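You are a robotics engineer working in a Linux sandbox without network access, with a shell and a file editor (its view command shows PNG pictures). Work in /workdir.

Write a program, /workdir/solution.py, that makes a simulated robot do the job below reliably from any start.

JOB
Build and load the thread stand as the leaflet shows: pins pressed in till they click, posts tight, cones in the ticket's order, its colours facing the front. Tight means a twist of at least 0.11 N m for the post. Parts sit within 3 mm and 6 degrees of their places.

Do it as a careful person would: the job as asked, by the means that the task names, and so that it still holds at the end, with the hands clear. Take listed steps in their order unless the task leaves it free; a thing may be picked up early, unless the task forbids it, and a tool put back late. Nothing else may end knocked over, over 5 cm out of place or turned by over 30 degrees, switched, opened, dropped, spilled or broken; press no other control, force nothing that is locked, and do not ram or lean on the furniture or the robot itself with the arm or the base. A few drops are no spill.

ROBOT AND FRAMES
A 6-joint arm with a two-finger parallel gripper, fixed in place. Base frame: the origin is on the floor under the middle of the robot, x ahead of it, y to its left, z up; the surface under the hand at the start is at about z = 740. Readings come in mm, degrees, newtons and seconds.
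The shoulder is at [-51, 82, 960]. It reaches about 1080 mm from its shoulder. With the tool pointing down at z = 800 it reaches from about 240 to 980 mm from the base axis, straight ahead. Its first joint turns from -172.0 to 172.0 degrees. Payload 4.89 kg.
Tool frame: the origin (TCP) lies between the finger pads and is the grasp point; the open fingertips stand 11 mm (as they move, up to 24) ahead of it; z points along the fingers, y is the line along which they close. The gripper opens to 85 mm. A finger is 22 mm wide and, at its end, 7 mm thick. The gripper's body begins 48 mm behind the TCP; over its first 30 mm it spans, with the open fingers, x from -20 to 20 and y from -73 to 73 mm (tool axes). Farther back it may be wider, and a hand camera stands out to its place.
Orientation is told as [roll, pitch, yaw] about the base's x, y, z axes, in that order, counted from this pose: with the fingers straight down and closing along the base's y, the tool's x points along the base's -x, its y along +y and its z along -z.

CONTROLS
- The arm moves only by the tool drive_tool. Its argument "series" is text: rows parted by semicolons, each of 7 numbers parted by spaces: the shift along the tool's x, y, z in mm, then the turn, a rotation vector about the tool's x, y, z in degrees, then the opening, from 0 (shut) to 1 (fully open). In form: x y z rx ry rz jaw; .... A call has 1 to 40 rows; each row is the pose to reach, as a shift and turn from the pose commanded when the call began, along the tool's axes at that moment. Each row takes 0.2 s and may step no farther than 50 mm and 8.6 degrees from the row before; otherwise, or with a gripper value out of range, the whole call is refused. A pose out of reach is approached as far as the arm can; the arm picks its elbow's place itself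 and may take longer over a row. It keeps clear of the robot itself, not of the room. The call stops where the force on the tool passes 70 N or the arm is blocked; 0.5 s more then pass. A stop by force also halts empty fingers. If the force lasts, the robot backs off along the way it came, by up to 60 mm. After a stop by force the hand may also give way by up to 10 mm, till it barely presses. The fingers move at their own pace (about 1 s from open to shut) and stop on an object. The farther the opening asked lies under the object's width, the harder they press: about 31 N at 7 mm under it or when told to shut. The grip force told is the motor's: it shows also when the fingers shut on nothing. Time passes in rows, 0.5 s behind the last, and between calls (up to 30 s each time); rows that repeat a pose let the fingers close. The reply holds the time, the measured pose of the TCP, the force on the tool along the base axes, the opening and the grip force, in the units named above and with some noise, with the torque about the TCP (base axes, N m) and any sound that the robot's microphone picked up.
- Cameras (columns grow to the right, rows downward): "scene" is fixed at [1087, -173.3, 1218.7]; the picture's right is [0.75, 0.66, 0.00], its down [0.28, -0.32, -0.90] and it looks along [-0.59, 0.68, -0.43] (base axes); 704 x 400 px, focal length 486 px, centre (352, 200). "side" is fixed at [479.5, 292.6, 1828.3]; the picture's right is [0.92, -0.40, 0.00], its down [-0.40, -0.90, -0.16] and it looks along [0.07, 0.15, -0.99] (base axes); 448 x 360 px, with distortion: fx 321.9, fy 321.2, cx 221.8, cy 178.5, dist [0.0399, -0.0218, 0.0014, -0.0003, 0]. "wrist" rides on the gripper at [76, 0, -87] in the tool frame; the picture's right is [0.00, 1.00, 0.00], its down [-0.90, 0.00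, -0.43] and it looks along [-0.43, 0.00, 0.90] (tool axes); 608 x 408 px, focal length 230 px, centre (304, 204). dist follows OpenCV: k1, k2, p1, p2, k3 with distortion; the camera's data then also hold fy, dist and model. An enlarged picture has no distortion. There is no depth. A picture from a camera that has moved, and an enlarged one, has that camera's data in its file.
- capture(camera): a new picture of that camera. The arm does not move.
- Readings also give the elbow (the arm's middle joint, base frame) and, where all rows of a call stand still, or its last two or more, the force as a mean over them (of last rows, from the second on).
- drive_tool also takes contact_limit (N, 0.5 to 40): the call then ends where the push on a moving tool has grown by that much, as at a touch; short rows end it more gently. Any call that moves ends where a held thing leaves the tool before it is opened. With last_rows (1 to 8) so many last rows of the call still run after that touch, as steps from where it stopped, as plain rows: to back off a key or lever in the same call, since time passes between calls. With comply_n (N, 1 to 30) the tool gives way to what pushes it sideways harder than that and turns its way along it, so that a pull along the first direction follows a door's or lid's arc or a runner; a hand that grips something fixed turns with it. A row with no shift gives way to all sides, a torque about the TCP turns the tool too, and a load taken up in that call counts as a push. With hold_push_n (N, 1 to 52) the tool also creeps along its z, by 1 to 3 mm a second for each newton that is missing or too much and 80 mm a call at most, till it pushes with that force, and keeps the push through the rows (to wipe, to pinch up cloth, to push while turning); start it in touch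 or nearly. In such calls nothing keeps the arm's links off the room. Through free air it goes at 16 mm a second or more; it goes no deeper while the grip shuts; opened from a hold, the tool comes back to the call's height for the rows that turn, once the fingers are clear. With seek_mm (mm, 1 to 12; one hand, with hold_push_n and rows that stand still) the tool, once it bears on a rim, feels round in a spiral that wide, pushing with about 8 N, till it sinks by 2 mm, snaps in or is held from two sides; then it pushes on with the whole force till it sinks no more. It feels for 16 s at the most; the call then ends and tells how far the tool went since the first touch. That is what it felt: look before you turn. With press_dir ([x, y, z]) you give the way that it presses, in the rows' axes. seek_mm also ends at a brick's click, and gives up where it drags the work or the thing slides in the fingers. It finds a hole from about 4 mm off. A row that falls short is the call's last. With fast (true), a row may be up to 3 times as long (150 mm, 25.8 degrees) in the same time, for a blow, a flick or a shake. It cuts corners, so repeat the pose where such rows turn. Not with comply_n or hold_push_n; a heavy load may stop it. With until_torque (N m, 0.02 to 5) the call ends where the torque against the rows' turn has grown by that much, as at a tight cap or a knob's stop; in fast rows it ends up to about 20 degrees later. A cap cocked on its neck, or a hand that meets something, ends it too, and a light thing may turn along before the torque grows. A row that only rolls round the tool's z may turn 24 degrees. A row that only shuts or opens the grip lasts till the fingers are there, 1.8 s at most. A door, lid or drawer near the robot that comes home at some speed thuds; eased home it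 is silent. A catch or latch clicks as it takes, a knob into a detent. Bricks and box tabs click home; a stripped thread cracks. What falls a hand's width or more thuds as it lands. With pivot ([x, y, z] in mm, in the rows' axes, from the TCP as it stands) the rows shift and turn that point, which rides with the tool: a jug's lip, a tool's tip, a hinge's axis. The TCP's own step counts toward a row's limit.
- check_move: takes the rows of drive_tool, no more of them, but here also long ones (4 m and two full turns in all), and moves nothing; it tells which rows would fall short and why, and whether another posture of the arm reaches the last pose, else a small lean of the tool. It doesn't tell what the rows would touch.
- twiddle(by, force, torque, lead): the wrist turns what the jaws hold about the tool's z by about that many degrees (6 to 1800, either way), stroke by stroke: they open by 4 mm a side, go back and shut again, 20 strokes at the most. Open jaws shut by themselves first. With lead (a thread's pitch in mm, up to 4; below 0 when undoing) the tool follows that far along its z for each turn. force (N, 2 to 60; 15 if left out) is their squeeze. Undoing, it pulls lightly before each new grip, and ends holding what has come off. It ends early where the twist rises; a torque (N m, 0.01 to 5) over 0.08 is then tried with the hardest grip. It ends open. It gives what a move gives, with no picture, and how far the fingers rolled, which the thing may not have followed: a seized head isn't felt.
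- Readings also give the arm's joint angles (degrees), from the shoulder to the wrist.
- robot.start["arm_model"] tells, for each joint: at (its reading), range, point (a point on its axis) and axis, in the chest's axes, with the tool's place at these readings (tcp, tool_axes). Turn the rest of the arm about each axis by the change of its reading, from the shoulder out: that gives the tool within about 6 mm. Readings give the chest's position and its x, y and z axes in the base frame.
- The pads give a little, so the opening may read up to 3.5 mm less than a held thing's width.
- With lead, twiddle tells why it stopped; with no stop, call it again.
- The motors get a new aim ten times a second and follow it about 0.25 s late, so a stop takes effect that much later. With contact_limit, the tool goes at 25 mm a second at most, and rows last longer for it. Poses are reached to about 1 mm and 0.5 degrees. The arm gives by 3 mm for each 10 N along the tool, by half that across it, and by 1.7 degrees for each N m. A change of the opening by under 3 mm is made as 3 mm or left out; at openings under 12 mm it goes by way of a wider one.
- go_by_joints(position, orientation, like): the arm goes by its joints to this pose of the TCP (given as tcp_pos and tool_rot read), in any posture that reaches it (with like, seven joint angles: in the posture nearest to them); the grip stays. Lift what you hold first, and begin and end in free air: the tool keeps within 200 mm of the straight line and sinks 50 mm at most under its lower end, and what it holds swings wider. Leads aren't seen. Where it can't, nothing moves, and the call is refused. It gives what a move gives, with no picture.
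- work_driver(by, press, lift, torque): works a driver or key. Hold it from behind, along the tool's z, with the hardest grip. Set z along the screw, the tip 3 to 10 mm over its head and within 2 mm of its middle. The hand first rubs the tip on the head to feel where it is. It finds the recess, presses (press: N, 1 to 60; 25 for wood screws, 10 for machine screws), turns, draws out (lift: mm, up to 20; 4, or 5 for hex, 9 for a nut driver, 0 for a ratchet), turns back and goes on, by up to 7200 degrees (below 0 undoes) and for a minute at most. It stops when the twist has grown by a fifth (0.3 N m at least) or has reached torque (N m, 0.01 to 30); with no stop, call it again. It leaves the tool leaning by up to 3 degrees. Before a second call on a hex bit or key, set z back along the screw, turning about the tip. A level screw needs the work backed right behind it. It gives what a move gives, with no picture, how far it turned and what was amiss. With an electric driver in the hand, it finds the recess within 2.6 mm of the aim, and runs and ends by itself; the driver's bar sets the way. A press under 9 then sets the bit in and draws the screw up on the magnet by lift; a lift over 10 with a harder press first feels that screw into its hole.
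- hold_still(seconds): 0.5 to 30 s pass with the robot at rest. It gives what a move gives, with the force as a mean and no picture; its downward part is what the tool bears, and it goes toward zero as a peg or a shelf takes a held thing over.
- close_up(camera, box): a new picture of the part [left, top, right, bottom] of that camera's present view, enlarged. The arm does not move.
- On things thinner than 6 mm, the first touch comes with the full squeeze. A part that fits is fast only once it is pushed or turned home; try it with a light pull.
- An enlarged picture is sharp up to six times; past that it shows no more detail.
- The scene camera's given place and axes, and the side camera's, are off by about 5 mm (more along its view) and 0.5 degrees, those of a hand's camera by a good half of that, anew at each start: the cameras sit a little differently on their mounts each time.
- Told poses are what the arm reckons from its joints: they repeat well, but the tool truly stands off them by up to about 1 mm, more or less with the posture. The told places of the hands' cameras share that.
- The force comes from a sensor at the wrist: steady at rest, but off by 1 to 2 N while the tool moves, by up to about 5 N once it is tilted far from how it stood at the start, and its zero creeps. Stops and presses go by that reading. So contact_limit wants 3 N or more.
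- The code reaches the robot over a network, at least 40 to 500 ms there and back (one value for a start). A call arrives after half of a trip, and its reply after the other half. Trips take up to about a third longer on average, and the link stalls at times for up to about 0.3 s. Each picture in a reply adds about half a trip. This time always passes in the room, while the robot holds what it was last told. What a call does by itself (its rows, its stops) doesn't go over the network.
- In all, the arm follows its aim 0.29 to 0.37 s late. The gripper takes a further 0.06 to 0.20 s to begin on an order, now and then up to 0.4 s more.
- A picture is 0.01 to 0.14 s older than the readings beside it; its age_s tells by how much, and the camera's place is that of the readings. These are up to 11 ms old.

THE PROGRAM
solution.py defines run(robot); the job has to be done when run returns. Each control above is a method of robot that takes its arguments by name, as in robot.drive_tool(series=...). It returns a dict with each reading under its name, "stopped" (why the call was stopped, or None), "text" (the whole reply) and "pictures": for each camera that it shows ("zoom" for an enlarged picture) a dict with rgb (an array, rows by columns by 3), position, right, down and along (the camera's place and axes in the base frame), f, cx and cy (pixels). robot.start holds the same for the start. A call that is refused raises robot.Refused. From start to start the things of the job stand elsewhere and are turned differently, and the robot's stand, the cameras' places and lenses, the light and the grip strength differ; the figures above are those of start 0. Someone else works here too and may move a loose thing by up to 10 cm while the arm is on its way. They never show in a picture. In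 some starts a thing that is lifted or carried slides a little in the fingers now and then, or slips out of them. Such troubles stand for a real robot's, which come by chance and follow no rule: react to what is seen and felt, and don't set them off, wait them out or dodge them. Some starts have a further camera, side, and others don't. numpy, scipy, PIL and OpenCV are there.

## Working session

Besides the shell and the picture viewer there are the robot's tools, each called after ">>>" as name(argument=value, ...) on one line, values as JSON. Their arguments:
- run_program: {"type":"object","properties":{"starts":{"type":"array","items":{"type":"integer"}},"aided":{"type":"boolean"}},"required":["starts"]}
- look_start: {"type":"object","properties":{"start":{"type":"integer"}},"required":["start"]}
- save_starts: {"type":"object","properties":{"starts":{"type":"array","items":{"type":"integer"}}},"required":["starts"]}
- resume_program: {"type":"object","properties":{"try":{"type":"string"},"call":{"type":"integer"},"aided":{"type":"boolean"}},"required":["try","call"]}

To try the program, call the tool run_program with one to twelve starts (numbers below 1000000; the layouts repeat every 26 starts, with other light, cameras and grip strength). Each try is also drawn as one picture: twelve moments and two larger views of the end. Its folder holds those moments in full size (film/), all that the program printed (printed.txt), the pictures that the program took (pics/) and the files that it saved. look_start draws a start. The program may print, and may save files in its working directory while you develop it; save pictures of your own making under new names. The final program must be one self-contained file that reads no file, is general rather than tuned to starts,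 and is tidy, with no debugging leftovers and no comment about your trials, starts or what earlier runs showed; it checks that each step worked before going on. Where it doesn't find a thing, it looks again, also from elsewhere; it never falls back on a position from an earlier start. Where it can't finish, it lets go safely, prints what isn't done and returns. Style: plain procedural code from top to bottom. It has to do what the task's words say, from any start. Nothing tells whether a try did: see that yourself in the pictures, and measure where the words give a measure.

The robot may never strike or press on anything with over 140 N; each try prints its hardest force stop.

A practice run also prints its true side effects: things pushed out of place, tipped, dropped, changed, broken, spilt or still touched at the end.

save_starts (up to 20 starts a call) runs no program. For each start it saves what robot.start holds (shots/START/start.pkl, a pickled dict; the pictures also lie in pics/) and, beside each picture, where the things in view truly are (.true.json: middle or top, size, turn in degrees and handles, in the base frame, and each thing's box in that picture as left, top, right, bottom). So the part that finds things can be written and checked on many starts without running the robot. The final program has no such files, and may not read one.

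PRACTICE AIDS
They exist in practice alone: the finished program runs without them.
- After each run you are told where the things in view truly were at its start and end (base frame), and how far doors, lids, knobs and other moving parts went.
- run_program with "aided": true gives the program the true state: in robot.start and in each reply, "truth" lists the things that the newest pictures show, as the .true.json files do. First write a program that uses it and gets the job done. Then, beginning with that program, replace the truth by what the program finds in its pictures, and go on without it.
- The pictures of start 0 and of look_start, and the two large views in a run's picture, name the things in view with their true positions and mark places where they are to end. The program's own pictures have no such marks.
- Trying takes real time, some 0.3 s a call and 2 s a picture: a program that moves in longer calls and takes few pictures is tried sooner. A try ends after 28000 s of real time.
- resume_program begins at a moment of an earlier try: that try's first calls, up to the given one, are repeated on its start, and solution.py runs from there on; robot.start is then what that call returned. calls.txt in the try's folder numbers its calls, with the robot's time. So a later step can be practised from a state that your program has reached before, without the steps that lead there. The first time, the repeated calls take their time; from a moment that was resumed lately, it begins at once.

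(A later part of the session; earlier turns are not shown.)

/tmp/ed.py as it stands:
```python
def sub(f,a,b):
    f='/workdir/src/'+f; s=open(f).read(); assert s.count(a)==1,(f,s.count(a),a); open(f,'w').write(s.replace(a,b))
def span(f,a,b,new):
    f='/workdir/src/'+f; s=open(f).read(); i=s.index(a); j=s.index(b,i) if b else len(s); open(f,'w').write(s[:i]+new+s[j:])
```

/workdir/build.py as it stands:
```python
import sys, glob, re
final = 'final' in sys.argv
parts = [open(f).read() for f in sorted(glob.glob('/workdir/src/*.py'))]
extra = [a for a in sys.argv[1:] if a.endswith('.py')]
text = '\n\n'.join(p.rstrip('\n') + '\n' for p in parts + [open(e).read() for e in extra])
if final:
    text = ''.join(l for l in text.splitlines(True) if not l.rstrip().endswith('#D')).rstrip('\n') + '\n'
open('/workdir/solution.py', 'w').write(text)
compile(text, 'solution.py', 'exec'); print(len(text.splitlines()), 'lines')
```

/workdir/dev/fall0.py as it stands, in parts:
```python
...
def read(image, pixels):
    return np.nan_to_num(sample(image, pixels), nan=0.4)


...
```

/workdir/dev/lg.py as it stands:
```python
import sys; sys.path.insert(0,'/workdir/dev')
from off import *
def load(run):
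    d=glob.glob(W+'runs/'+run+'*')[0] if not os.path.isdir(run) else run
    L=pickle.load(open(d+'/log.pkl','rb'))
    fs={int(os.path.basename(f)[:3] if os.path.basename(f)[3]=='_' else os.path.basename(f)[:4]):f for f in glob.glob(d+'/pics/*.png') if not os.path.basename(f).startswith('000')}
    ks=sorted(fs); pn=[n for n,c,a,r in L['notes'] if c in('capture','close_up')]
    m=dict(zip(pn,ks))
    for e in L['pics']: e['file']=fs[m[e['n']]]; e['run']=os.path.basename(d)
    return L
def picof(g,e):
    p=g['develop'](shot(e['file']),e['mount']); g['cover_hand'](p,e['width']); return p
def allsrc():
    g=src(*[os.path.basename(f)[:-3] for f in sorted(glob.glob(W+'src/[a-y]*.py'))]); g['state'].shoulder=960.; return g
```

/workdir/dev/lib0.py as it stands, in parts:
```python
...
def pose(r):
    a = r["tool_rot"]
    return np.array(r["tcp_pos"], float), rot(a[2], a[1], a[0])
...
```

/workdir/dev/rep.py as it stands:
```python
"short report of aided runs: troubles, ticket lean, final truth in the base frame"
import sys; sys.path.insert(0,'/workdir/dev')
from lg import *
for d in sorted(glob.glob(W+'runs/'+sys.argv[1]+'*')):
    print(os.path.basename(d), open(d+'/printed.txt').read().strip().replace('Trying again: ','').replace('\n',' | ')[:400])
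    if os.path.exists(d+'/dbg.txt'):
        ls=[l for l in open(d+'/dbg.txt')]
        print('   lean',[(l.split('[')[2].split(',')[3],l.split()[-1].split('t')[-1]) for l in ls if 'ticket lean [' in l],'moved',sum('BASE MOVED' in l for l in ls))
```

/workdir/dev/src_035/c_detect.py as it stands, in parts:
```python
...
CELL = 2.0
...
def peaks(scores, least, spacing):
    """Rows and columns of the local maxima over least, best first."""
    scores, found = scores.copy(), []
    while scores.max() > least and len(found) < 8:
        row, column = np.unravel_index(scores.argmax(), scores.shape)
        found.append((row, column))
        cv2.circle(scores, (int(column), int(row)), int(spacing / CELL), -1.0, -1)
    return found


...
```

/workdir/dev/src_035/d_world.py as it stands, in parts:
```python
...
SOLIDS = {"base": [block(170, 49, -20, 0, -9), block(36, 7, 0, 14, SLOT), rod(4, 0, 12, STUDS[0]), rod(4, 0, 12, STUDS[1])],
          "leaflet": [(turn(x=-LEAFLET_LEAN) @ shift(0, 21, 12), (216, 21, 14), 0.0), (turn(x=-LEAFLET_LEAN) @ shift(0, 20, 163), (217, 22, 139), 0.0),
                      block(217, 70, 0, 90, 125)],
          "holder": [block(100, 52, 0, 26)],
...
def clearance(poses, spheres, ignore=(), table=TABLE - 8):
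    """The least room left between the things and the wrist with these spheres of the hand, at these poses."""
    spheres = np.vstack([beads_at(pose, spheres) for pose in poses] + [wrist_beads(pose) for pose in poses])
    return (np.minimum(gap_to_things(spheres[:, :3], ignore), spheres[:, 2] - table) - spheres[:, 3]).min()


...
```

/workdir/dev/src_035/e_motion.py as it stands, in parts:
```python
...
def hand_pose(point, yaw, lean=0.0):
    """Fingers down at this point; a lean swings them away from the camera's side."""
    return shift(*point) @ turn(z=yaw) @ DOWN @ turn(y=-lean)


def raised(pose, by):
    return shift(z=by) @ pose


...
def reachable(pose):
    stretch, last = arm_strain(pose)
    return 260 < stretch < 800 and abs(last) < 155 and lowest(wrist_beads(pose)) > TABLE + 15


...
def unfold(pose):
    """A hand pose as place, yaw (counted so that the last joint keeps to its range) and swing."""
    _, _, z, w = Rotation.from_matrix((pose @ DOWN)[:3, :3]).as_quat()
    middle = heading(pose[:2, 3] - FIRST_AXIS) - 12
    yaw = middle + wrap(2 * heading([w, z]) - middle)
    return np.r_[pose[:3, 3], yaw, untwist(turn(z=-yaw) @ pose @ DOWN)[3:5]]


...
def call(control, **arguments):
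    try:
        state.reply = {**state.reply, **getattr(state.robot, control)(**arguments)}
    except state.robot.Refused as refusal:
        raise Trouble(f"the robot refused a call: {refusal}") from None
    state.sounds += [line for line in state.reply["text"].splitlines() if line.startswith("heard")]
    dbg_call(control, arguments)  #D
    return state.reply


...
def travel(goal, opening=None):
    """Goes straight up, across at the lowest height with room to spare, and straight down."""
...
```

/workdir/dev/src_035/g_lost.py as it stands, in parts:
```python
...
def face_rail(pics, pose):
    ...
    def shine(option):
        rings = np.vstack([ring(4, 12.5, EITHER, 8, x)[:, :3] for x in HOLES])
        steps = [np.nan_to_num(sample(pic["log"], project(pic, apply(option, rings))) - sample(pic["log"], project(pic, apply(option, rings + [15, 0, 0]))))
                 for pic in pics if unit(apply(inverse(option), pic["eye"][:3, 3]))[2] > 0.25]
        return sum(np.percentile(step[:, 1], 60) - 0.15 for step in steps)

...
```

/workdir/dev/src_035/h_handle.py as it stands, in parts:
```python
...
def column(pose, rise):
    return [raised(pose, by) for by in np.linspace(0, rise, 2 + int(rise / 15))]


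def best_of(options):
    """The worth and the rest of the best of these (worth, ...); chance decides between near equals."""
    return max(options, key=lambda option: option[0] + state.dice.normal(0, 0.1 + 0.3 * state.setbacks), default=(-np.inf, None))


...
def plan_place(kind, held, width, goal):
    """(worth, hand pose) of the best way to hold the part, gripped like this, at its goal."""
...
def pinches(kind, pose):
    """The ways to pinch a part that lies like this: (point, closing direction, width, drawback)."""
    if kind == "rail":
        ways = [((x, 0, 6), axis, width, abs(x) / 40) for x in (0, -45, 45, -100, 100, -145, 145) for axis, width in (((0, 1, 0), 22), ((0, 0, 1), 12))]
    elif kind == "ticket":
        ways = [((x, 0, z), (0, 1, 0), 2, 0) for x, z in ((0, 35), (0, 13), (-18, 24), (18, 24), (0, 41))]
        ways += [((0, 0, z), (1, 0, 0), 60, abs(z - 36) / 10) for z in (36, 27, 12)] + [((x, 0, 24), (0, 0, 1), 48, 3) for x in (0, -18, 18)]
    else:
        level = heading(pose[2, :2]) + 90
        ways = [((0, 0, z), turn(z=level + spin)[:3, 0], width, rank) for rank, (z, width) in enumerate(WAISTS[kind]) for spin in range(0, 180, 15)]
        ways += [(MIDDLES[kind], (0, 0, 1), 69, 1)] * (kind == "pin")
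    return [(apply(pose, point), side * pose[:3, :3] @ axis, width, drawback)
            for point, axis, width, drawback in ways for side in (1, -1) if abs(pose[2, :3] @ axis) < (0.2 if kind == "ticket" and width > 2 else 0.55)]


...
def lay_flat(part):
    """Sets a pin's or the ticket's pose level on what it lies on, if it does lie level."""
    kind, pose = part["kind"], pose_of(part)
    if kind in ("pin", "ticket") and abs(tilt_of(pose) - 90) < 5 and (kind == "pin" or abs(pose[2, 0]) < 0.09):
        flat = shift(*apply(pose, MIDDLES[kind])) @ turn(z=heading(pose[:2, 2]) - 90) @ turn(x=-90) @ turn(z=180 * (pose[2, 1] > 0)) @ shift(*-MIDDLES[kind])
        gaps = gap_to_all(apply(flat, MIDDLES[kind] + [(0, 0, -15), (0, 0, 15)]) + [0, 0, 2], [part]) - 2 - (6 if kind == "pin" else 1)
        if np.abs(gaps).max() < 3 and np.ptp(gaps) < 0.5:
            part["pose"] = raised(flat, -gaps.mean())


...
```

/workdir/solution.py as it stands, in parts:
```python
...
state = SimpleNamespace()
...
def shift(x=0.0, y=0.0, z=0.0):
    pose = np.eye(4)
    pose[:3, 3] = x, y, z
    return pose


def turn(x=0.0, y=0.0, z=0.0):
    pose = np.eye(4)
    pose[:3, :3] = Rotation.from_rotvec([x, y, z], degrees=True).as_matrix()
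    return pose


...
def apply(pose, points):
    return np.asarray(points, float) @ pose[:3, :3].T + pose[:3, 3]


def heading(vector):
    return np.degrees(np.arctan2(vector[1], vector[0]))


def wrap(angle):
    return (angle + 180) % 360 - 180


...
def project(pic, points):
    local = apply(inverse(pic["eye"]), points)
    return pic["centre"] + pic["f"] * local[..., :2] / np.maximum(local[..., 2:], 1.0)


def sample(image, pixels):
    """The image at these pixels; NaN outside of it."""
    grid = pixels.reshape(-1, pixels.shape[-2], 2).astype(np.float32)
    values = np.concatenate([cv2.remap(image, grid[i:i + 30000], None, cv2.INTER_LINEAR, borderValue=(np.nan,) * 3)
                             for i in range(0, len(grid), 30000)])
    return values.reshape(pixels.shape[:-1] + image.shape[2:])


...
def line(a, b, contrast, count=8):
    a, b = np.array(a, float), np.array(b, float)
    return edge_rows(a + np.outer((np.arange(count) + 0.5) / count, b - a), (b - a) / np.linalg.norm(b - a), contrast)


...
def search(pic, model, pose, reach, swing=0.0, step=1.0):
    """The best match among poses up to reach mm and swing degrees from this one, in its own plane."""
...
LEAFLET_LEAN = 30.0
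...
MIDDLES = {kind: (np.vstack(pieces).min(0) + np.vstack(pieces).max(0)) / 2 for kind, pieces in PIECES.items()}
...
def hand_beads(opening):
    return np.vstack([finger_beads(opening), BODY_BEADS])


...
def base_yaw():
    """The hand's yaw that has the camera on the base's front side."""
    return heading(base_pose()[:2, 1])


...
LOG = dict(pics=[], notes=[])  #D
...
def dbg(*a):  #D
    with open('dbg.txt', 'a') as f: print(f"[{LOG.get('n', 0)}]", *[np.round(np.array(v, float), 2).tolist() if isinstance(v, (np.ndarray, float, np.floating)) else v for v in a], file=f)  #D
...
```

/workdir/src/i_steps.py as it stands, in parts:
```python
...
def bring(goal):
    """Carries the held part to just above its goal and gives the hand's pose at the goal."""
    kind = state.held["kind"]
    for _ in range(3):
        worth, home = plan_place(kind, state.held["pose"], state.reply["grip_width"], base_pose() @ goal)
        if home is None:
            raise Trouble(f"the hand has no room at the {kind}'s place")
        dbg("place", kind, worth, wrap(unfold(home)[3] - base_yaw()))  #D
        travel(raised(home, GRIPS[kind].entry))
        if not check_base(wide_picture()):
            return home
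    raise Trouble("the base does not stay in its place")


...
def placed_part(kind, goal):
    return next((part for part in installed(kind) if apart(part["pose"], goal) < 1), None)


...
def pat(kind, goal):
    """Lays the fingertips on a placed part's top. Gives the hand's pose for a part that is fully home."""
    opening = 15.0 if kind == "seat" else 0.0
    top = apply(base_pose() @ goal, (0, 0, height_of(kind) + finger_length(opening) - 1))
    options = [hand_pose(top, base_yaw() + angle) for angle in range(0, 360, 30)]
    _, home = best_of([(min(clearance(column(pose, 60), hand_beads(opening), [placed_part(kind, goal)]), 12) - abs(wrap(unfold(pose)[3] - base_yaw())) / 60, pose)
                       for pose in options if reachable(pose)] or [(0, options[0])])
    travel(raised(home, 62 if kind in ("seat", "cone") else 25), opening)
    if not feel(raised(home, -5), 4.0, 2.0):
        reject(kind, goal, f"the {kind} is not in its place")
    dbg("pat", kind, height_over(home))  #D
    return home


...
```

>>> run_program(starts=[86,87,88,89,90,91,92,93], aided=true)

```text
start 86: the program ran to its end; ended at 1121 s after 387 calls; force stops 0; side effects: none; picture: runs/036_start86/film.png
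truly, at the start (base frame, mm): cone seat middle [413.0, 601.0, 751.0], turned -37.0 degrees; embroidery cone middle [683.0, 197.0, 783.0], turned -31.0 degrees; cone seat middle [429.0, 449.0, 751.0], turned -17.0 degrees; embroidery cone middle [835.0, 345.0, 783.0], turned -47.0 degrees; cone seat middle [283.0, 732.0, 751.0], turned -80.0 degrees; embroidery cone middle [766.0, 286.0, 783.0], turned -34.0 degrees; cone seat middle [296.0, 574.0, 751.0], turned -48.0 degrees; embroidery cone middle [903.0, 234.0, 783.0], turned -158.0 degrees; guide rail middle [774.0, 527.0, 746.0], turned 132.0 degrees; colour ticket middle [601.0, 294.0, 772.0], turned -46.0 degrees; spool pin middle [399.0, 831.0, 788.0], turned -73.0 degrees; spool pin middle [414.0, 783.0, 788.0], turned -73.0 degrees; spool pin middle [429.0, 736.0, 788.0], turned -73.0 degrees; spool pin middle [444.0, 688.0, 788.0], turned -73.0 degrees; post middle [461.0, 835.0, 826.0], turned -73.0 degrees; post middle [497.0, 720.0, 826.0], turned -73.0 degrees
truly, at the end (base frame, mm): cone seat middle [652.0, 466.0, 771.0], turned -22.0 degrees; embroidery cone middle [564.0, 554.0, 808.0], turned -92.0 degrees; cone seat middle [564.0, 553.0, 771.0], turned 12.0 degrees; embroidery cone middle [609.0, 510.0, 808.0], turned -17.0 degrees; cone seat middle [695.0, 421.0, 771.0], turned -49.0 degrees; embroidery cone middle [652.0, 466.0, 808.0], turned -79.0 degrees; cone seat middle [608.0, 510.0, 771.0], turned -49.0 degrees; embroidery cone middle [696.0, 422.0, 808.0], turned -98.0 degrees; guide rail middle [630.0, 488.0, 916.0], turned 135.0 degrees; colour ticket middle [596.0, 455.0, 784.0], turned -45.0 degrees; spool pin middle [564.0, 553.0, 783.0], turned -75.0 degrees; spool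 pin middle [607.0, 510.0, 783.0], turned -135.0 degrees; spool pin middle [651.0, 466.0, 783.0], turned -120.0 degrees; spool pin middle [695.0, 422.0, 783.0], turned -105.0 degrees; post middle [525.0, 592.0, 843.0], turned -72.0 degrees; post middle [734.0, 383.0, 843.0], turned -72.0 degrees
Done.

start 87: the program ran to its end; ended at 1041 s after 378 calls; force stops 0; side effects: none; picture: runs/036_start87/film.png
truly, at the start (base frame, mm): cone seat middle [213.0, 622.0, 751.0], turned -162.0 degrees; embroidery cone middle [690.0, 48.0, 783.0], turned -35.0 degrees; cone seat middle [512.0, 694.0, 751.0], turned 55.0 degrees; embroidery cone middle [895.0, 247.0, 783.0], turned -16.0 degrees; cone seat middle [466.0, 337.0, 751.0], turned 91.0 degrees; embroidery cone middle [586.0, 103.0, 783.0], turned -55.0 degrees; cone seat middle [471.0, 232.0, 751.0], turned 144.0 degrees; embroidery cone middle [833.0, 117.0, 783.0], turned -33.0 degrees; guide rail middle [762.0, 422.0, 746.0], turned -51.0 degrees; colour ticket middle [575.0, 234.0, 772.0], turned -23.0 degrees; spool pin middle [349.0, 585.0, 788.0], turned -33.0 degrees; spool pin middle [391.0, 558.0, 788.0], turned -33.0 degrees; spool pin middle [433.0, 531.0, 788.0], turned -33.0 degrees; spool pin middle [475.0, 504.0, 788.0], turned -33.0 degrees; post middle [394.0, 628.0, 826.0], turned -33.0 degrees; post middle [495.0, 563.0, 826.0], turned -33.0 degrees
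truly, at the end (base frame, mm): cone seat middle [650.0, 325.0, 771.0], turned -178.0 degrees; embroidery cone middle [563.0, 412.0, 808.0], turned -110.0 degrees; cone seat middle [695.0, 281.0, 771.0], turned 26.0 degrees; embroidery cone middle [606.0, 368.0, 808.0], turned 30.0 degrees; cone seat middle [607.0, 369.0, 771.0], turned 91.0 degrees; embroidery cone middle [651.0, 324.0, 808.0], turned -101.0 degrees; cone seat middle [564.0, 412.0, 771.0], turned 174.0 degrees; embroidery cone middle [695.0, 281.0, 808.0], turned 27.0 degrees; guide rail middle [629.0, 346.0, 916.0], turned -45.0 degrees; colour ticket middle [598.0, 314.0, 784.0], turned -45.0 degrees; spool pin middle [607.0, 368.0, 783.0], turned -75.0 degrees; spool pin middle [695.0, 281.0, 783.0], turned 45.0 degrees; spool pin middle [651.0, 325.0, 783.0], turned 31.0 degrees; spool pin middle [563.0, 412.0, 783.0], turned 0.0 degrees; post middle [734.0, 242.0, 843.0], turned -27.0 degrees; post middle [524.0, 451.0, 843.0], turned -26.0 degrees
Done.

start 88: the program ran to its end; ended at 940 s after 367 calls; force stops 0; side effects: none; picture: runs/036_start88/film.png
truly, at the start (base frame, mm): cone seat middle [196.0, 476.0, 751.0], turned 130.0 degrees; embroidery cone middle [613.0, 29.0, 783.0], turned -56.0 degrees; cone seat middle [278.0, 377.0, 751.0], turned 149.0 degrees; embroidery cone middle [795.0, 175.0, 783.0], turned -47.0 degrees; cone seat middle [271.0, 678.0, 751.0], turned -123.0 degrees; embroidery cone middle [684.0, 86.0, 783.0], turned -91.0 degrees; cone seat middle [443.0, 174.0, 751.0], turned -61.0 degrees; embroidery cone middle [790.0, 33.0, 783.0], turned -38.0 degrees; guide rail middle [756.0, 323.0, 746.0], turned 135.0 degrees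; colour ticket middle [565.0, 203.0, 772.0], turned -44.0 degrees; spool pin middle [389.0, 632.0, 788.0], turned -45.0 degrees; spool pin middle [425.0, 596.0, 788.0], turned -45.0 degrees; spool pin middle [460.0, 561.0, 788.0], turned -45.0 degrees; spool pin middle [496.0, 526.0, 788.0], turned -45.0 degrees; post middle [442.0, 664.0, 826.0], turned -45.0 degrees; post middle [527.0, 579.0, 826.0], turned -45.0 degrees
truly, at the end (base frame, mm): cone seat middle [616.0, 290.0, 771.0], turned 130.0 degrees; embroidery cone middle [527.0, 377.0, 808.0], turned -115.0 degrees; cone seat middle [572.0, 333.0, 771.0], turned 149.0 degrees; embroidery cone middle [571.0, 333.0, 808.0], turned -92.0 degrees; cone seat middle [660.0, 245.0, 771.0], turned -93.0 degrees; embroidery cone middle [616.0, 289.0, 808.0], turned -136.0 degrees; cone seat middle [528.0, 377.0, 771.0], turned -90.0 degrees; embroidery cone middle [660.0, 246.0, 808.0], turned 22.0 degrees; guide rail middle [594.0, 311.0, 916.0], turned 135.0 degrees; colour ticket middle [560.0, 278.0, 784.0], turned -45.0 degrees; spool pin middle [528.0, 377.0, 783.0], turned -75.0 degrees; spool pin middle [572.0, 333.0, 783.0], turned -135.0 degrees; spool pin middle [616.0, 289.0, 783.0], turned 31.0 degrees; spool pin middle [660.0, 245.0, 783.0], turned -105.0 degrees; post middle [489.0, 416.0, 843.0], turned -27.0 degrees; post middle [698.0, 206.0, 843.0], turned -44.0 degrees
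Done.

start 89: the program ran to its end; ended at 1090 s after 384 calls; force stops 0; side effects: none; picture: runs/036_start89/film.png
truly, at the start (base frame, mm): cone seat middle [276.0, 591.0, 751.0], turned -17.0 degrees; embroidery cone middle [707.0, 111.0, 783.0], turned -151.0 degrees; cone seat middle [159.0, 762.0, 751.0], turned -122.0 degrees; embroidery cone middle [859.0, 374.0, 783.0], turned -52.0 degrees; cone seat middle [360.0, 484.0, 751.0], turned 167.0 degrees; embroidery cone middle [690.0, 237.0, 783.0], turned -31.0 degrees; cone seat middle [200.0, 661.0, 751.0], turned 5.0 degrees; embroidery cone middle [939.0, 310.0, 783.0], turned 38.0 degrees; guide rail middle [663.0, 497.0, 746.0], turned -48.0 degrees; colour ticket middle [600.0, 287.0, 772.0], turned -35.0 degrees; spool pin middle [334.0, 779.0, 788.0], turned -32.0 degrees; spool pin middle [376.0, 752.0, 788.0], turned -32.0 degrees; spool pin middle [418.0, 725.0, 788.0], turned -32.0 degrees; spool pin middle [461.0, 698.0, 788.0], turned -32.0 degrees; post middle [379.0, 821.0, 826.0], turned -32.0 degrees; post middle [480.0, 757.0, 826.0], turned -32.0 degrees
truly, at the end (base frame, mm): cone seat middle [572.0, 475.0, 771.0], turned -18.0 degrees; embroidery cone middle [527.0, 517.0, 808.0], turned 149.0 degrees; cone seat middle [659.0, 387.0, 771.0], turned -93.0 degrees; embroidery cone middle [571.0, 474.0, 808.0], turned 3.0 degrees; cone seat middle [528.0, 518.0, 771.0], turned -162.0 degrees; embroidery cone middle [616.0, 430.0, 808.0], turned -76.0 degrees; cone seat middle [615.0, 430.0, 771.0], turned -10.0 degrees; embroidery cone middle [660.0, 387.0, 808.0], turned -38.0 degrees; guide rail middle [593.0, 453.0, 916.0], turned -45.0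 degrees; colour ticket middle [563.0, 420.0, 784.0], turned -45.0 degrees; spool pin middle [528.0, 518.0, 783.0], turned -75.0 degrees; spool pin middle [572.0, 474.0, 783.0], turned 45.0 degrees; spool pin middle [616.0, 430.0, 783.0], turned 30.0 degrees; spool pin middle [659.0, 386.0, 783.0], turned 0.0 degrees; post middle [489.0, 557.0, 843.0], turned -45.0 degrees; post middle [698.0, 347.0, 843.0], turned -55.0 degrees
Trying again: the cone is not where it was seen
Done.

start 90: the program ran to its end; ended at 1031 s after 384 calls; force stops 0; side effects: none; picture: runs/036_start90/film.png
truly, at the start (base frame, mm): cone seat middle [447.0, 331.0, 751.0], turned -13.0 degrees; embroidery cone middle [639.0, 123.0, 783.0], turned -78.0 degrees; cone seat middle [218.0, 561.0, 751.0], turned -125.0 degrees; embroidery cone middle [849.0, 346.0, 783.0], turned -26.0 degrees; cone seat middle [320.0, 400.0, 751.0], turned 141.0 degrees; embroidery cone middle [704.0, 184.0, 783.0], turned -32.0 degrees; cone seat middle [278.0, 495.0, 751.0], turned 1.0 degrees; embroidery cone middle [768.0, 261.0, 783.0], turned -27.0 degrees; guide rail middle [688.0, 493.0, 746.0], turned 130.0 degrees; colour ticket middle [514.0, 256.0, 772.0], turned -24.0 degrees; spool pin middle [289.0, 688.0, 788.0], turned -61.0 degrees; spool pin middle [313.0, 644.0, 788.0], turned -61.0 degrees; spool pin middle [337.0, 600.0, 788.0], turned -61.0 degrees; spool pin middle [361.0, 556.0, 788.0], turned -61.0 degrees; post middle [349.0, 703.0, 826.0], turned -61.0 degrees; post middle [406.0, 598.0, 826.0], turned -61.0 degrees
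truly, at the end (base frame, mm): cone seat middle [493.0, 483.0, 771.0], turned 17.0 degrees; embroidery cone middle [492.0, 483.0, 808.0], turned -138.0 degrees; cone seat middle [625.0, 352.0, 771.0], turned -95.0 degrees; embroidery cone middle [537.0, 439.0, 808.0], turned 19.0 degrees; cone seat middle [581.0, 395.0, 771.0], turned 141.0 degrees; embroidery cone middle [581.0, 395.0, 808.0], turned 13.0 degrees; cone seat middle [537.0, 439.0, 771.0], turned 1.0 degrees; embroidery cone middle [624.0, 351.0, 808.0], turned 33.0 degrees; guide rail middle [558.0, 418.0, 916.0], turned 135.0 degrees; colour ticket middle [527.0, 385.0, 784.0], turned -45.0 degrees; spool pin middle [492.0, 483.0, 783.0], turned -75.0 degrees; spool pin middle [536.0, 439.0, 783.0], turned -119.0 degrees; spool pin middle [580.0, 395.0, 783.0], turned -135.0 degrees; spool pin middle [624.0, 351.0, 783.0], turned -105.0 degrees; post middle [453.0, 521.0, 843.0], turned -57.0 degrees; post middle [663.0, 312.0, 843.0], turned -72.0 degrees
Trying again: the seat is not where it was seen
Done.

start 91: the program ran to its end; ended at 1004 s after 373 calls; force stops 0; side effects: none; picture: runs/036_start91/film.png
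truly, at the start (base frame, mm): cone seat middle [396.0, 493.0, 751.0], turned -40.0 degrees; embroidery cone middle [677.0, 217.0, 783.0], turned -11.0 degrees; cone seat middle [177.0, 687.0, 751.0], turned 10.0 degrees; embroidery cone middle [864.0, 410.0, 783.0], turned -128.0 degrees; cone seat middle [346.0, 607.0, 751.0], turned 61.0 degrees; embroidery cone middle [734.0, 340.0, 783.0], turned -101.0 degrees; cone seat middle [619.0, 314.0, 751.0], turned 70.0 degrees; embroidery cone middle [780.0, 189.0, 783.0], turned -85.0 degrees; guide rail middle [709.0, 624.0, 746.0], turned -47.0 degrees; colour ticket middle [533.0, 378.0, 772.0], turned -41.0 degrees; spool pin middle [288.0, 775.0, 788.0], turned -20.0 degrees; spool pin middle [335.0, 757.0, 788.0], turned -20.0 degrees; spool pin middle [382.0, 740.0, 788.0], turned -20.0 degrees; spool pin middle [428.0, 722.0, 788.0], turned -20.0 degrees; post middle [323.0, 826.0, 826.0], turned -20.0 degrees; post middle [435.0, 784.0, 826.0], turned -20.0 degrees
truly, at the end (base frame, mm): cone seat middle [528.0, 589.0, 771.0], turned -35.0 degrees; embroidery cone middle [528.0, 588.0, 808.0], turned -71.0 degrees; cone seat middle [661.0, 457.0, 771.0], turned -5.0 degrees; embroidery cone middle [573.0, 545.0, 808.0], turned -82.0 degrees; cone seat middle [616.0, 501.0, 771.0], turned 61.0 degrees; embroidery cone middle [617.0, 500.0, 808.0], turned -56.0 degrees; cone seat middle [572.0, 545.0, 771.0], turned 70.0 degrees; embroidery cone middle [661.0, 457.0, 808.0], turned -10.0 degrees; guide rail middle [594.0, 523.0, 916.0], turned -45.0 degrees; colour ticket middle [563.0, 490.0, 784.0], turned -45.0 degrees; spool pin middle [572.0, 545.0, 783.0], turned 31.0 degrees; spool pin middle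 [660.0, 457.0, 783.0], turned 60.0 degrees; spool pin middle [616.0, 501.0, 783.0], turned 31.0 degrees; spool pin middle [528.0, 589.0, 783.0], turned -15.0 degrees; post middle [699.0, 418.0, 843.0], turned -26.0 degrees; post middle [490.0, 627.0, 843.0], turned -26.0 degrees
Trying again: the seat is not where it was seen
Done.

start 92: the program ran to its end; ended at 1109 s after 388 calls; force stops 0; side effects: none; picture: runs/036_start92/film.png
truly, at the start (base frame, mm): cone seat middle [570.0, 800.0, 751.0], turned -171.0 degrees; embroidery cone middle [775.0, 27.0, 783.0], turned -12.0 degrees; cone seat middle [305.0, 410.0, 751.0], turned -146.0 degrees; embroidery cone middle [849.0, 215.0, 783.0], turned -31.0 degrees; cone seat middle [223.0, 630.0, 751.0], turned -14.0 degrees; embroidery cone middle [749.0, 129.0, 783.0], turned -46.0 degrees; cone seat middle [473.0, 279.0, 751.0], turned 99.0 degrees; embroidery cone middle [916.0, 158.0, 783.0], turned -159.0 degrees; guide rail middle [757.0, 393.0, 746.0], turned -44.0 degrees; colour ticket middle [579.0, 201.0, 772.0], turned -30.0 degrees; spool pin middle [305.0, 556.0, 788.0], turned -29.0 degrees; spool pin middle [349.0, 531.0, 788.0], turned -29.0 degrees; spool pin middle [392.0, 507.0, 788.0], turned -29.0 degrees; spool pin middle [436.0, 482.0, 788.0], turned -29.0 degrees; post middle [348.0, 601.0, 826.0], turned -29.0 degrees; post middle [452.0, 542.0, 826.0], turned -29.0 degrees
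truly, at the end (base frame, mm): cone seat middle [695.0, 280.0, 771.0], turned 174.0 degrees; embroidery cone middle [564.0, 413.0, 808.0], turned -72.0 degrees; cone seat middle [564.0, 412.0, 771.0], turned -176.0 degrees; embroidery cone middle [608.0, 368.0, 808.0], turned 14.0 degrees; cone seat middle [651.0, 324.0, 771.0], turned -14.0 degrees; embroidery cone middle [651.0, 324.0, 808.0], turned -106.0 degrees; cone seat middle [608.0, 368.0, 771.0], turned 99.0 degrees; embroidery cone middle [696.0, 281.0, 808.0], turned -84.0 degrees; guide rail middle [629.0, 346.0, 916.0], turned -45.0 degrees; colour ticket middle [596.0, 313.0, 784.0], turned -45.0 degrees; spool pin middle [607.0, 368.0, 783.0], turned 30.0 degrees; spool pin middle [695.0, 280.0, 783.0], turned 46.0 degrees; spool pin middle [651.0, 324.0, 783.0], turned 30.0 degrees; spool pin middle [563.0, 412.0, 783.0], turned -15.0 degrees; post middle [733.0, 241.0, 843.0], turned -26.0 degrees; post middle [524.0, 451.0, 843.0], turned -23.0 degrees
Done.

start 93: the program ran to its end; ended at 986 s after 377 calls; force stops 0; side effects: none; picture: runs/036_start93/film.png
truly, at the start (base frame, mm): cone seat middle [387.0, 897.0, 751.0], turned -40.0 degrees; embroidery cone middle [761.0, 110.0, 783.0], turned 166.0 degrees; cone seat middle [269.0, 815.0, 751.0], turned -48.0 degrees; embroidery cone middle [786.0, 345.0, 783.0], turned -44.0 degrees; cone seat middle [439.0, 433.0, 751.0], turned 74.0 degrees; embroidery cone middle [699.0, 239.0, 783.0], turned -14.0 degrees; cone seat middle [341.0, 548.0, 751.0], turned -83.0 degrees; embroidery cone middle [872.0, 191.0, 783.0], turned -31.0 degrees; guide rail middle [704.0, 532.0, 746.0], turned -41.0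 degrees; colour ticket middle [481.0, 346.0, 772.0], turned -42.0 degrees; spool pin middle [382.0, 777.0, 788.0], turned -49.0 degrees; spool pin middle [415.0, 740.0, 788.0], turned -49.0 degrees; spool pin middle [448.0, 702.0, 788.0], turned -49.0 degrees; spool pin middle [481.0, 664.0, 788.0], turned -49.0 degrees; post middle [437.0, 806.0, 826.0], turned -49.0 degrees; post middle [516.0, 715.0, 826.0], turned -49.0 degrees
truly, at the end (base frame, mm): cone seat middle [696.0, 422.0, 771.0], turned -70.0 degrees; embroidery cone middle [564.0, 553.0, 808.0], turned 90.0 degrees; cone seat middle [651.0, 465.0, 771.0], turned -49.0 degrees; embroidery cone middle [608.0, 510.0, 808.0], turned 17.0 degrees; cone seat middle [564.0, 553.0, 771.0], turned 104.0 degrees; embroidery cone middle [651.0, 465.0, 808.0], turned 32.0 degrees; cone seat middle [608.0, 510.0, 771.0], turned -82.0 degrees; embroidery cone middle [696.0, 422.0, 808.0], turned 29.0 degrees; guide rail middle [630.0, 488.0, 916.0], turned -45.0 degrees; colour ticket middle [596.0, 454.0, 784.0], turned -45.0 degrees; spool pin middle [564.0, 553.0, 783.0], turned -90.0 degrees; spool pin middle [608.0, 510.0, 783.0], turned -119.0 degrees; spool pin middle [651.0, 466.0, 783.0], turned 30.0 degrees; spool pin middle [696.0, 422.0, 783.0], turned 0.0 degrees; post middle [525.0, 592.0, 843.0], turned -41.0 degrees; post middle [734.0, 383.0, 843.0], turned -59.0 degrees
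Trying again: the cone is not where it was seen
Done.
```

```bash
cd /workdir && python3 dev/rep.py 036 | grep -A0 lean
```

```text
   lean [(' 6.45', '6/6'), (' -5.63', '6/6'), (' 0.18', '0/0')] moved 0
--
   lean [(' 6.44', '6/6'), (' -2.3', '2/2')] moved 0
--
   lean [(' 4.05', '4/4')] moved 0
--
   lean [(' 5.36', '5/5'), (' -2.31', '2/2')] moved 0
--
   lean [(' 6.42', '6/6'), (' -3.69', '4/4')] moved 0
--
   lean [(' 0.21', '0/0')] moved 0
--
   lean [(' 6.46', '6/6'), (' -4.63', '5/5'), (' 0.1', '0/0')] moved 0
--
   lean [(' 3.84', '4/4')] moved 0
```

```bash
cd /workdir && python3 build.py final && cat > dev/lint.py <<'E'
import ast,builtins,collections,re
s=open('/workdir/solution.py').read(); t=ast.parse(s)
loads=collections.Counter(n.id for n in ast.walk(t) if isinstance(n,ast.Name) and isinstance(n.ctx,ast.Load))
top=[n.name for n in t.body if isinstance(n,(ast.FunctionDef,ast.ClassDef))]+[x.id for n in t.body if isinstance(n,ast.Assign) for x in n.targets if isinstance(x,ast.Name)]+[a.asname or a.name for n in t.body if isinstance(n,(ast.Import,ast.ImportFrom)) for a in n.names]
print('unused top',[n for n in top if not loads[n]], 'dups',[n for n,c in collections.Counter(top).items() if c>1])
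for f in t.body:
    if isinstance(f,ast.FunctionDef):
        st={n.id for n in ast.walk(f) if isinstance(n,ast.Name) and isinstance(n.ctx,ast.Store)}|{a.arg for n in ast.walk(f) if isinstance(n,ast.arguments) for a in n.args}|{n.name for n in ast.walk(f) if isinstance(n,(ast.FunctionDef,ast.ExceptHandler)) and n is not f and n.name}
        ld={n.id for n in ast.walk(f) if isinstance(n,ast.Name) and isinstance(n.ctx,ast.Load)}
        u=st-ld-{'_','eye'}; und=ld-st-set(top)-set(dir(builtins)); sh=st&set(top)
        if u or und or sh: print(f.name,'unused',u or '','undefined',und or '','shadows',sh or '')
print('long',[(i+1,len(l)) for i,l in enumerate(s.splitlines()) if len(l)>150])
print([l for l in s.splitlines() if re.search(r'dbg|truth|open\(|LOG|pickle|#D',l)])
for a in set(re.findall(r'state\.(\w+)',s)):
    if len(re.findall(r'state\.'+a+r'\b',s))<2: print('state once',a)
E
python3 dev/lint.py; grep -n '#' solution.py | grep -v -- '-----' | cut -c1-170; grep -h screwed runs/036_start9[23]/dbg.txt | cut -c1-420
```

```text
1953 lines
unused top ['run'] dups []
lathe unused  undefined {'profile'} shadows 
peaks unused  undefined  shadows {'column'}
call unused  undefined {'arguments'} shadows {'line'}
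drive unused  undefined {'options'} shadows 
bring unused {'worth'} undefined  shadows 
long [(584, 151), (1189, 156), (1447, 152), (1456, 152), (1505, 157), (1660, 162)]
[]
12:# What the program knows: the robot's last reply and aim, the camera's mount, the things.
97:# A model is an array of edge samples: point, tangent, and by how much the log colour
98:# on the tangent's left (the inside of a ring or outline) exceeds that on its right.
99:# A contrast of zero stands for an edge of either sense, as on shiny metal.
229:# A thing's origin is the middle of its foot, its -y side is its front. The base's origin
230:# lies on its top, amid the holes.
329:# The convex pieces that make up each part's outline; of a cone, only the thread counts.
523:# kind: how many there are, rough finder, edge model, search swing in degrees, least match
573:# A thing is a dict: its kind, what it is on (None for the table), and its pose there.
1324:# height: where on the part the pads pinch it; depth: how far ahead of the TCP that is;
1325:# width: how wide it is there; open, loose: openings to approach it and to let it go;
1326:# rise: from the grip up to free air; entry: from its place up to free air; match: least match from close by.
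1432:# Where a round part may be pinched across its axis, best first: height and width.
1435:# From which tilt a part comes upright by itself when it is let go.
1437:# Where on the pads that may be: across, back from the tips, and how weak a hold it is.
1439:# A flat ticket is too thin for that: it is caught by the very tips, which then rub on what it lies on.
1834:# The parts in their order, with their places on the base. The ticket goes in close by the rail, which is then checked again.
1839:# kind: how it is put in its place, and how it is made sure of if that did not show
[137] screwed ['chest axes: [[1.0, 0.0, 0.0], [0.0, 1.0, 0.0], [0.0, 0.0, 1.0]]', 'fingers rolled: 1090.0', 'strokes: 7']
[138] screwed ['fingers rolled: 302.0', 'strokes: 4', 'stopped: the twist at the wrist rose to the torque asked for']
[162] screwed ['chest axes: [[1.0, 0.0, 0.0], [0.0, 1.0, 0.0], [0.0, 0.0, 1.0]]', 'fingers rolled: 1060.0', 'strokes: 7']
[163] screwed ['fingers rolled: 384.0', 'strokes: 5', 'stopped: the twist at the wrist rose to the torque asked for']
[137] screwed ['chest axes: [[1.0, 0.0, 0.0], [0.0, 1.0, 0.0], [0.0, 0.0, 1.0]]', 'fingers rolled: 1070.0', 'strokes: 7']
[138] screwed ['fingers rolled: 362.0', 'strokes: 5', 'stopped: the twist at the wrist rose to the torque asked for']
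[162] screwed ['chest axes: [[1.0, 0.0, 0.0], [0.0, 1.0, 0.0], [0.0, 0.0, 1.0]]', 'fingers rolled: 1040.0', 'strokes: 7']
[163] screwed ['fingers rolled: 384.0', 'strokes: 6', 'stopped: the twist at the wrist rose to the torque asked for']
```

```bash
cd /workdir && python3 - <<'E'
import sys; sys.path.insert(0,'dev')
from ed import *
sub('i_steps.py','        worth, home = plan_place(','        _, home = plan_place(')
sub('i_steps.py','dbg("place", kind, worth, ','dbg("place", kind, ')
sub('c_detect.py','''        row, column = np.unravel_index(scores.argmax(), scores.shape)
        found.append((row, column))
        cv2.circle(scores, (int(column), int(row)), int(spacing / CELL), -1.0, -1)
''','''        y, x = np.unravel_index(scores.argmax(), scores.shape)
        found.append((y, x))
        cv2.circle(scores, (int(x), int(y)), int(spacing / CELL), -1.0, -1)
''')
sub('e_motion.py','[line for line in state.reply["text"].splitlines() if line.startswith("heard")]','[text for text in state.reply["text"].splitlines() if text.startswith("heard")]')
sub('d_world.py','(216, 21, 14), 0.0), (turn(x=-LEAFLET_LEAN) @ shift(0, 20, 163), (217, 22, 139), 0.0),\n                      block','(216, 21, 14), 0.0),\n                      (turn(x=-LEAFLET_LEAN) @ shift(0, 20, 163), (217, 22, 139), 0.0), block')
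sub('g_lost.py','''        steps = [np.nan_to_num(sample(pic["log"], project(pic, apply(option, rings))) - sample(pic["log"], project(pic, apply(option, rings + [15, 0, 0]))))
''','''        steps = [np.nan_to_num(np.subtract(*sample(pic["log"], project(pic, apply(option, [rings, rings + [15, 0, 0]])))))
''')
sub('h_handle.py','''abs(x) / 40) for x in (0, -45, 45, -100, 100, -145, 145) for axis''','''abs(x) / 40) for x in (0, -45, 45, -100, 100, -145, 145)
                for axis''')
sub('h_handle.py','''            for point, axis, width, drawback in ways for side in (1, -1) if abs(''','''            for point, axis, width, drawback in ways for side in (1, -1)
            if abs(''')
sub('h_handle.py','''        flat = shift(*apply(pose, MIDDLES[kind])) @ turn(z=heading(pose[:2, 2]) - 90) @ turn(x=-90) @ turn(z=180 * (pose[2, 1] > 0)) @ shift(*-MIDDLES[kind])
''','''        lying = turn(z=heading(pose[:2, 2]) - 90) @ turn(x=-90) @ turn(z=180 * (pose[2, 1] > 0))
        flat = shift(*apply(pose, MIDDLES[kind])) @ lying @ shift(*-MIDDLES[kind])
''')
span('i_steps.py','    options = [hand_pose(top, base_yaw() + angle)','    travel(raised(home, 62','''    options = [hand_pose(top, base_yaw() + angle) for angle in range(0, 360, 30)]
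    _, home = best_of([(min(clearance(column(pose, 60), hand_beads(opening), [placed_part(kind, goal)]), 12)
                        - abs(wrap(unfold(pose)[3] - base_yaw())) / 60, pose) for pose in options if reachable(pose)] or [(0, options[0])])
''')
E
python3 build.py final && python3 dev/lint.py && timeout 500 python3 dev/fin.py rail '030_*' | tail -3; cp solution.py dev/final_1.py
```

```text
1956 lines
unused top ['run'] dups []
lathe unused  undefined {'profile'} shadows 
call unused  undefined {'arguments'} shadows 
drive unused  undefined {'options'} shadows 
long []
[]
true 8 [0.75, 0.78, 0.8, 0.86, 1.13, 1.13, 1.14, 1.14] false 0 []
```

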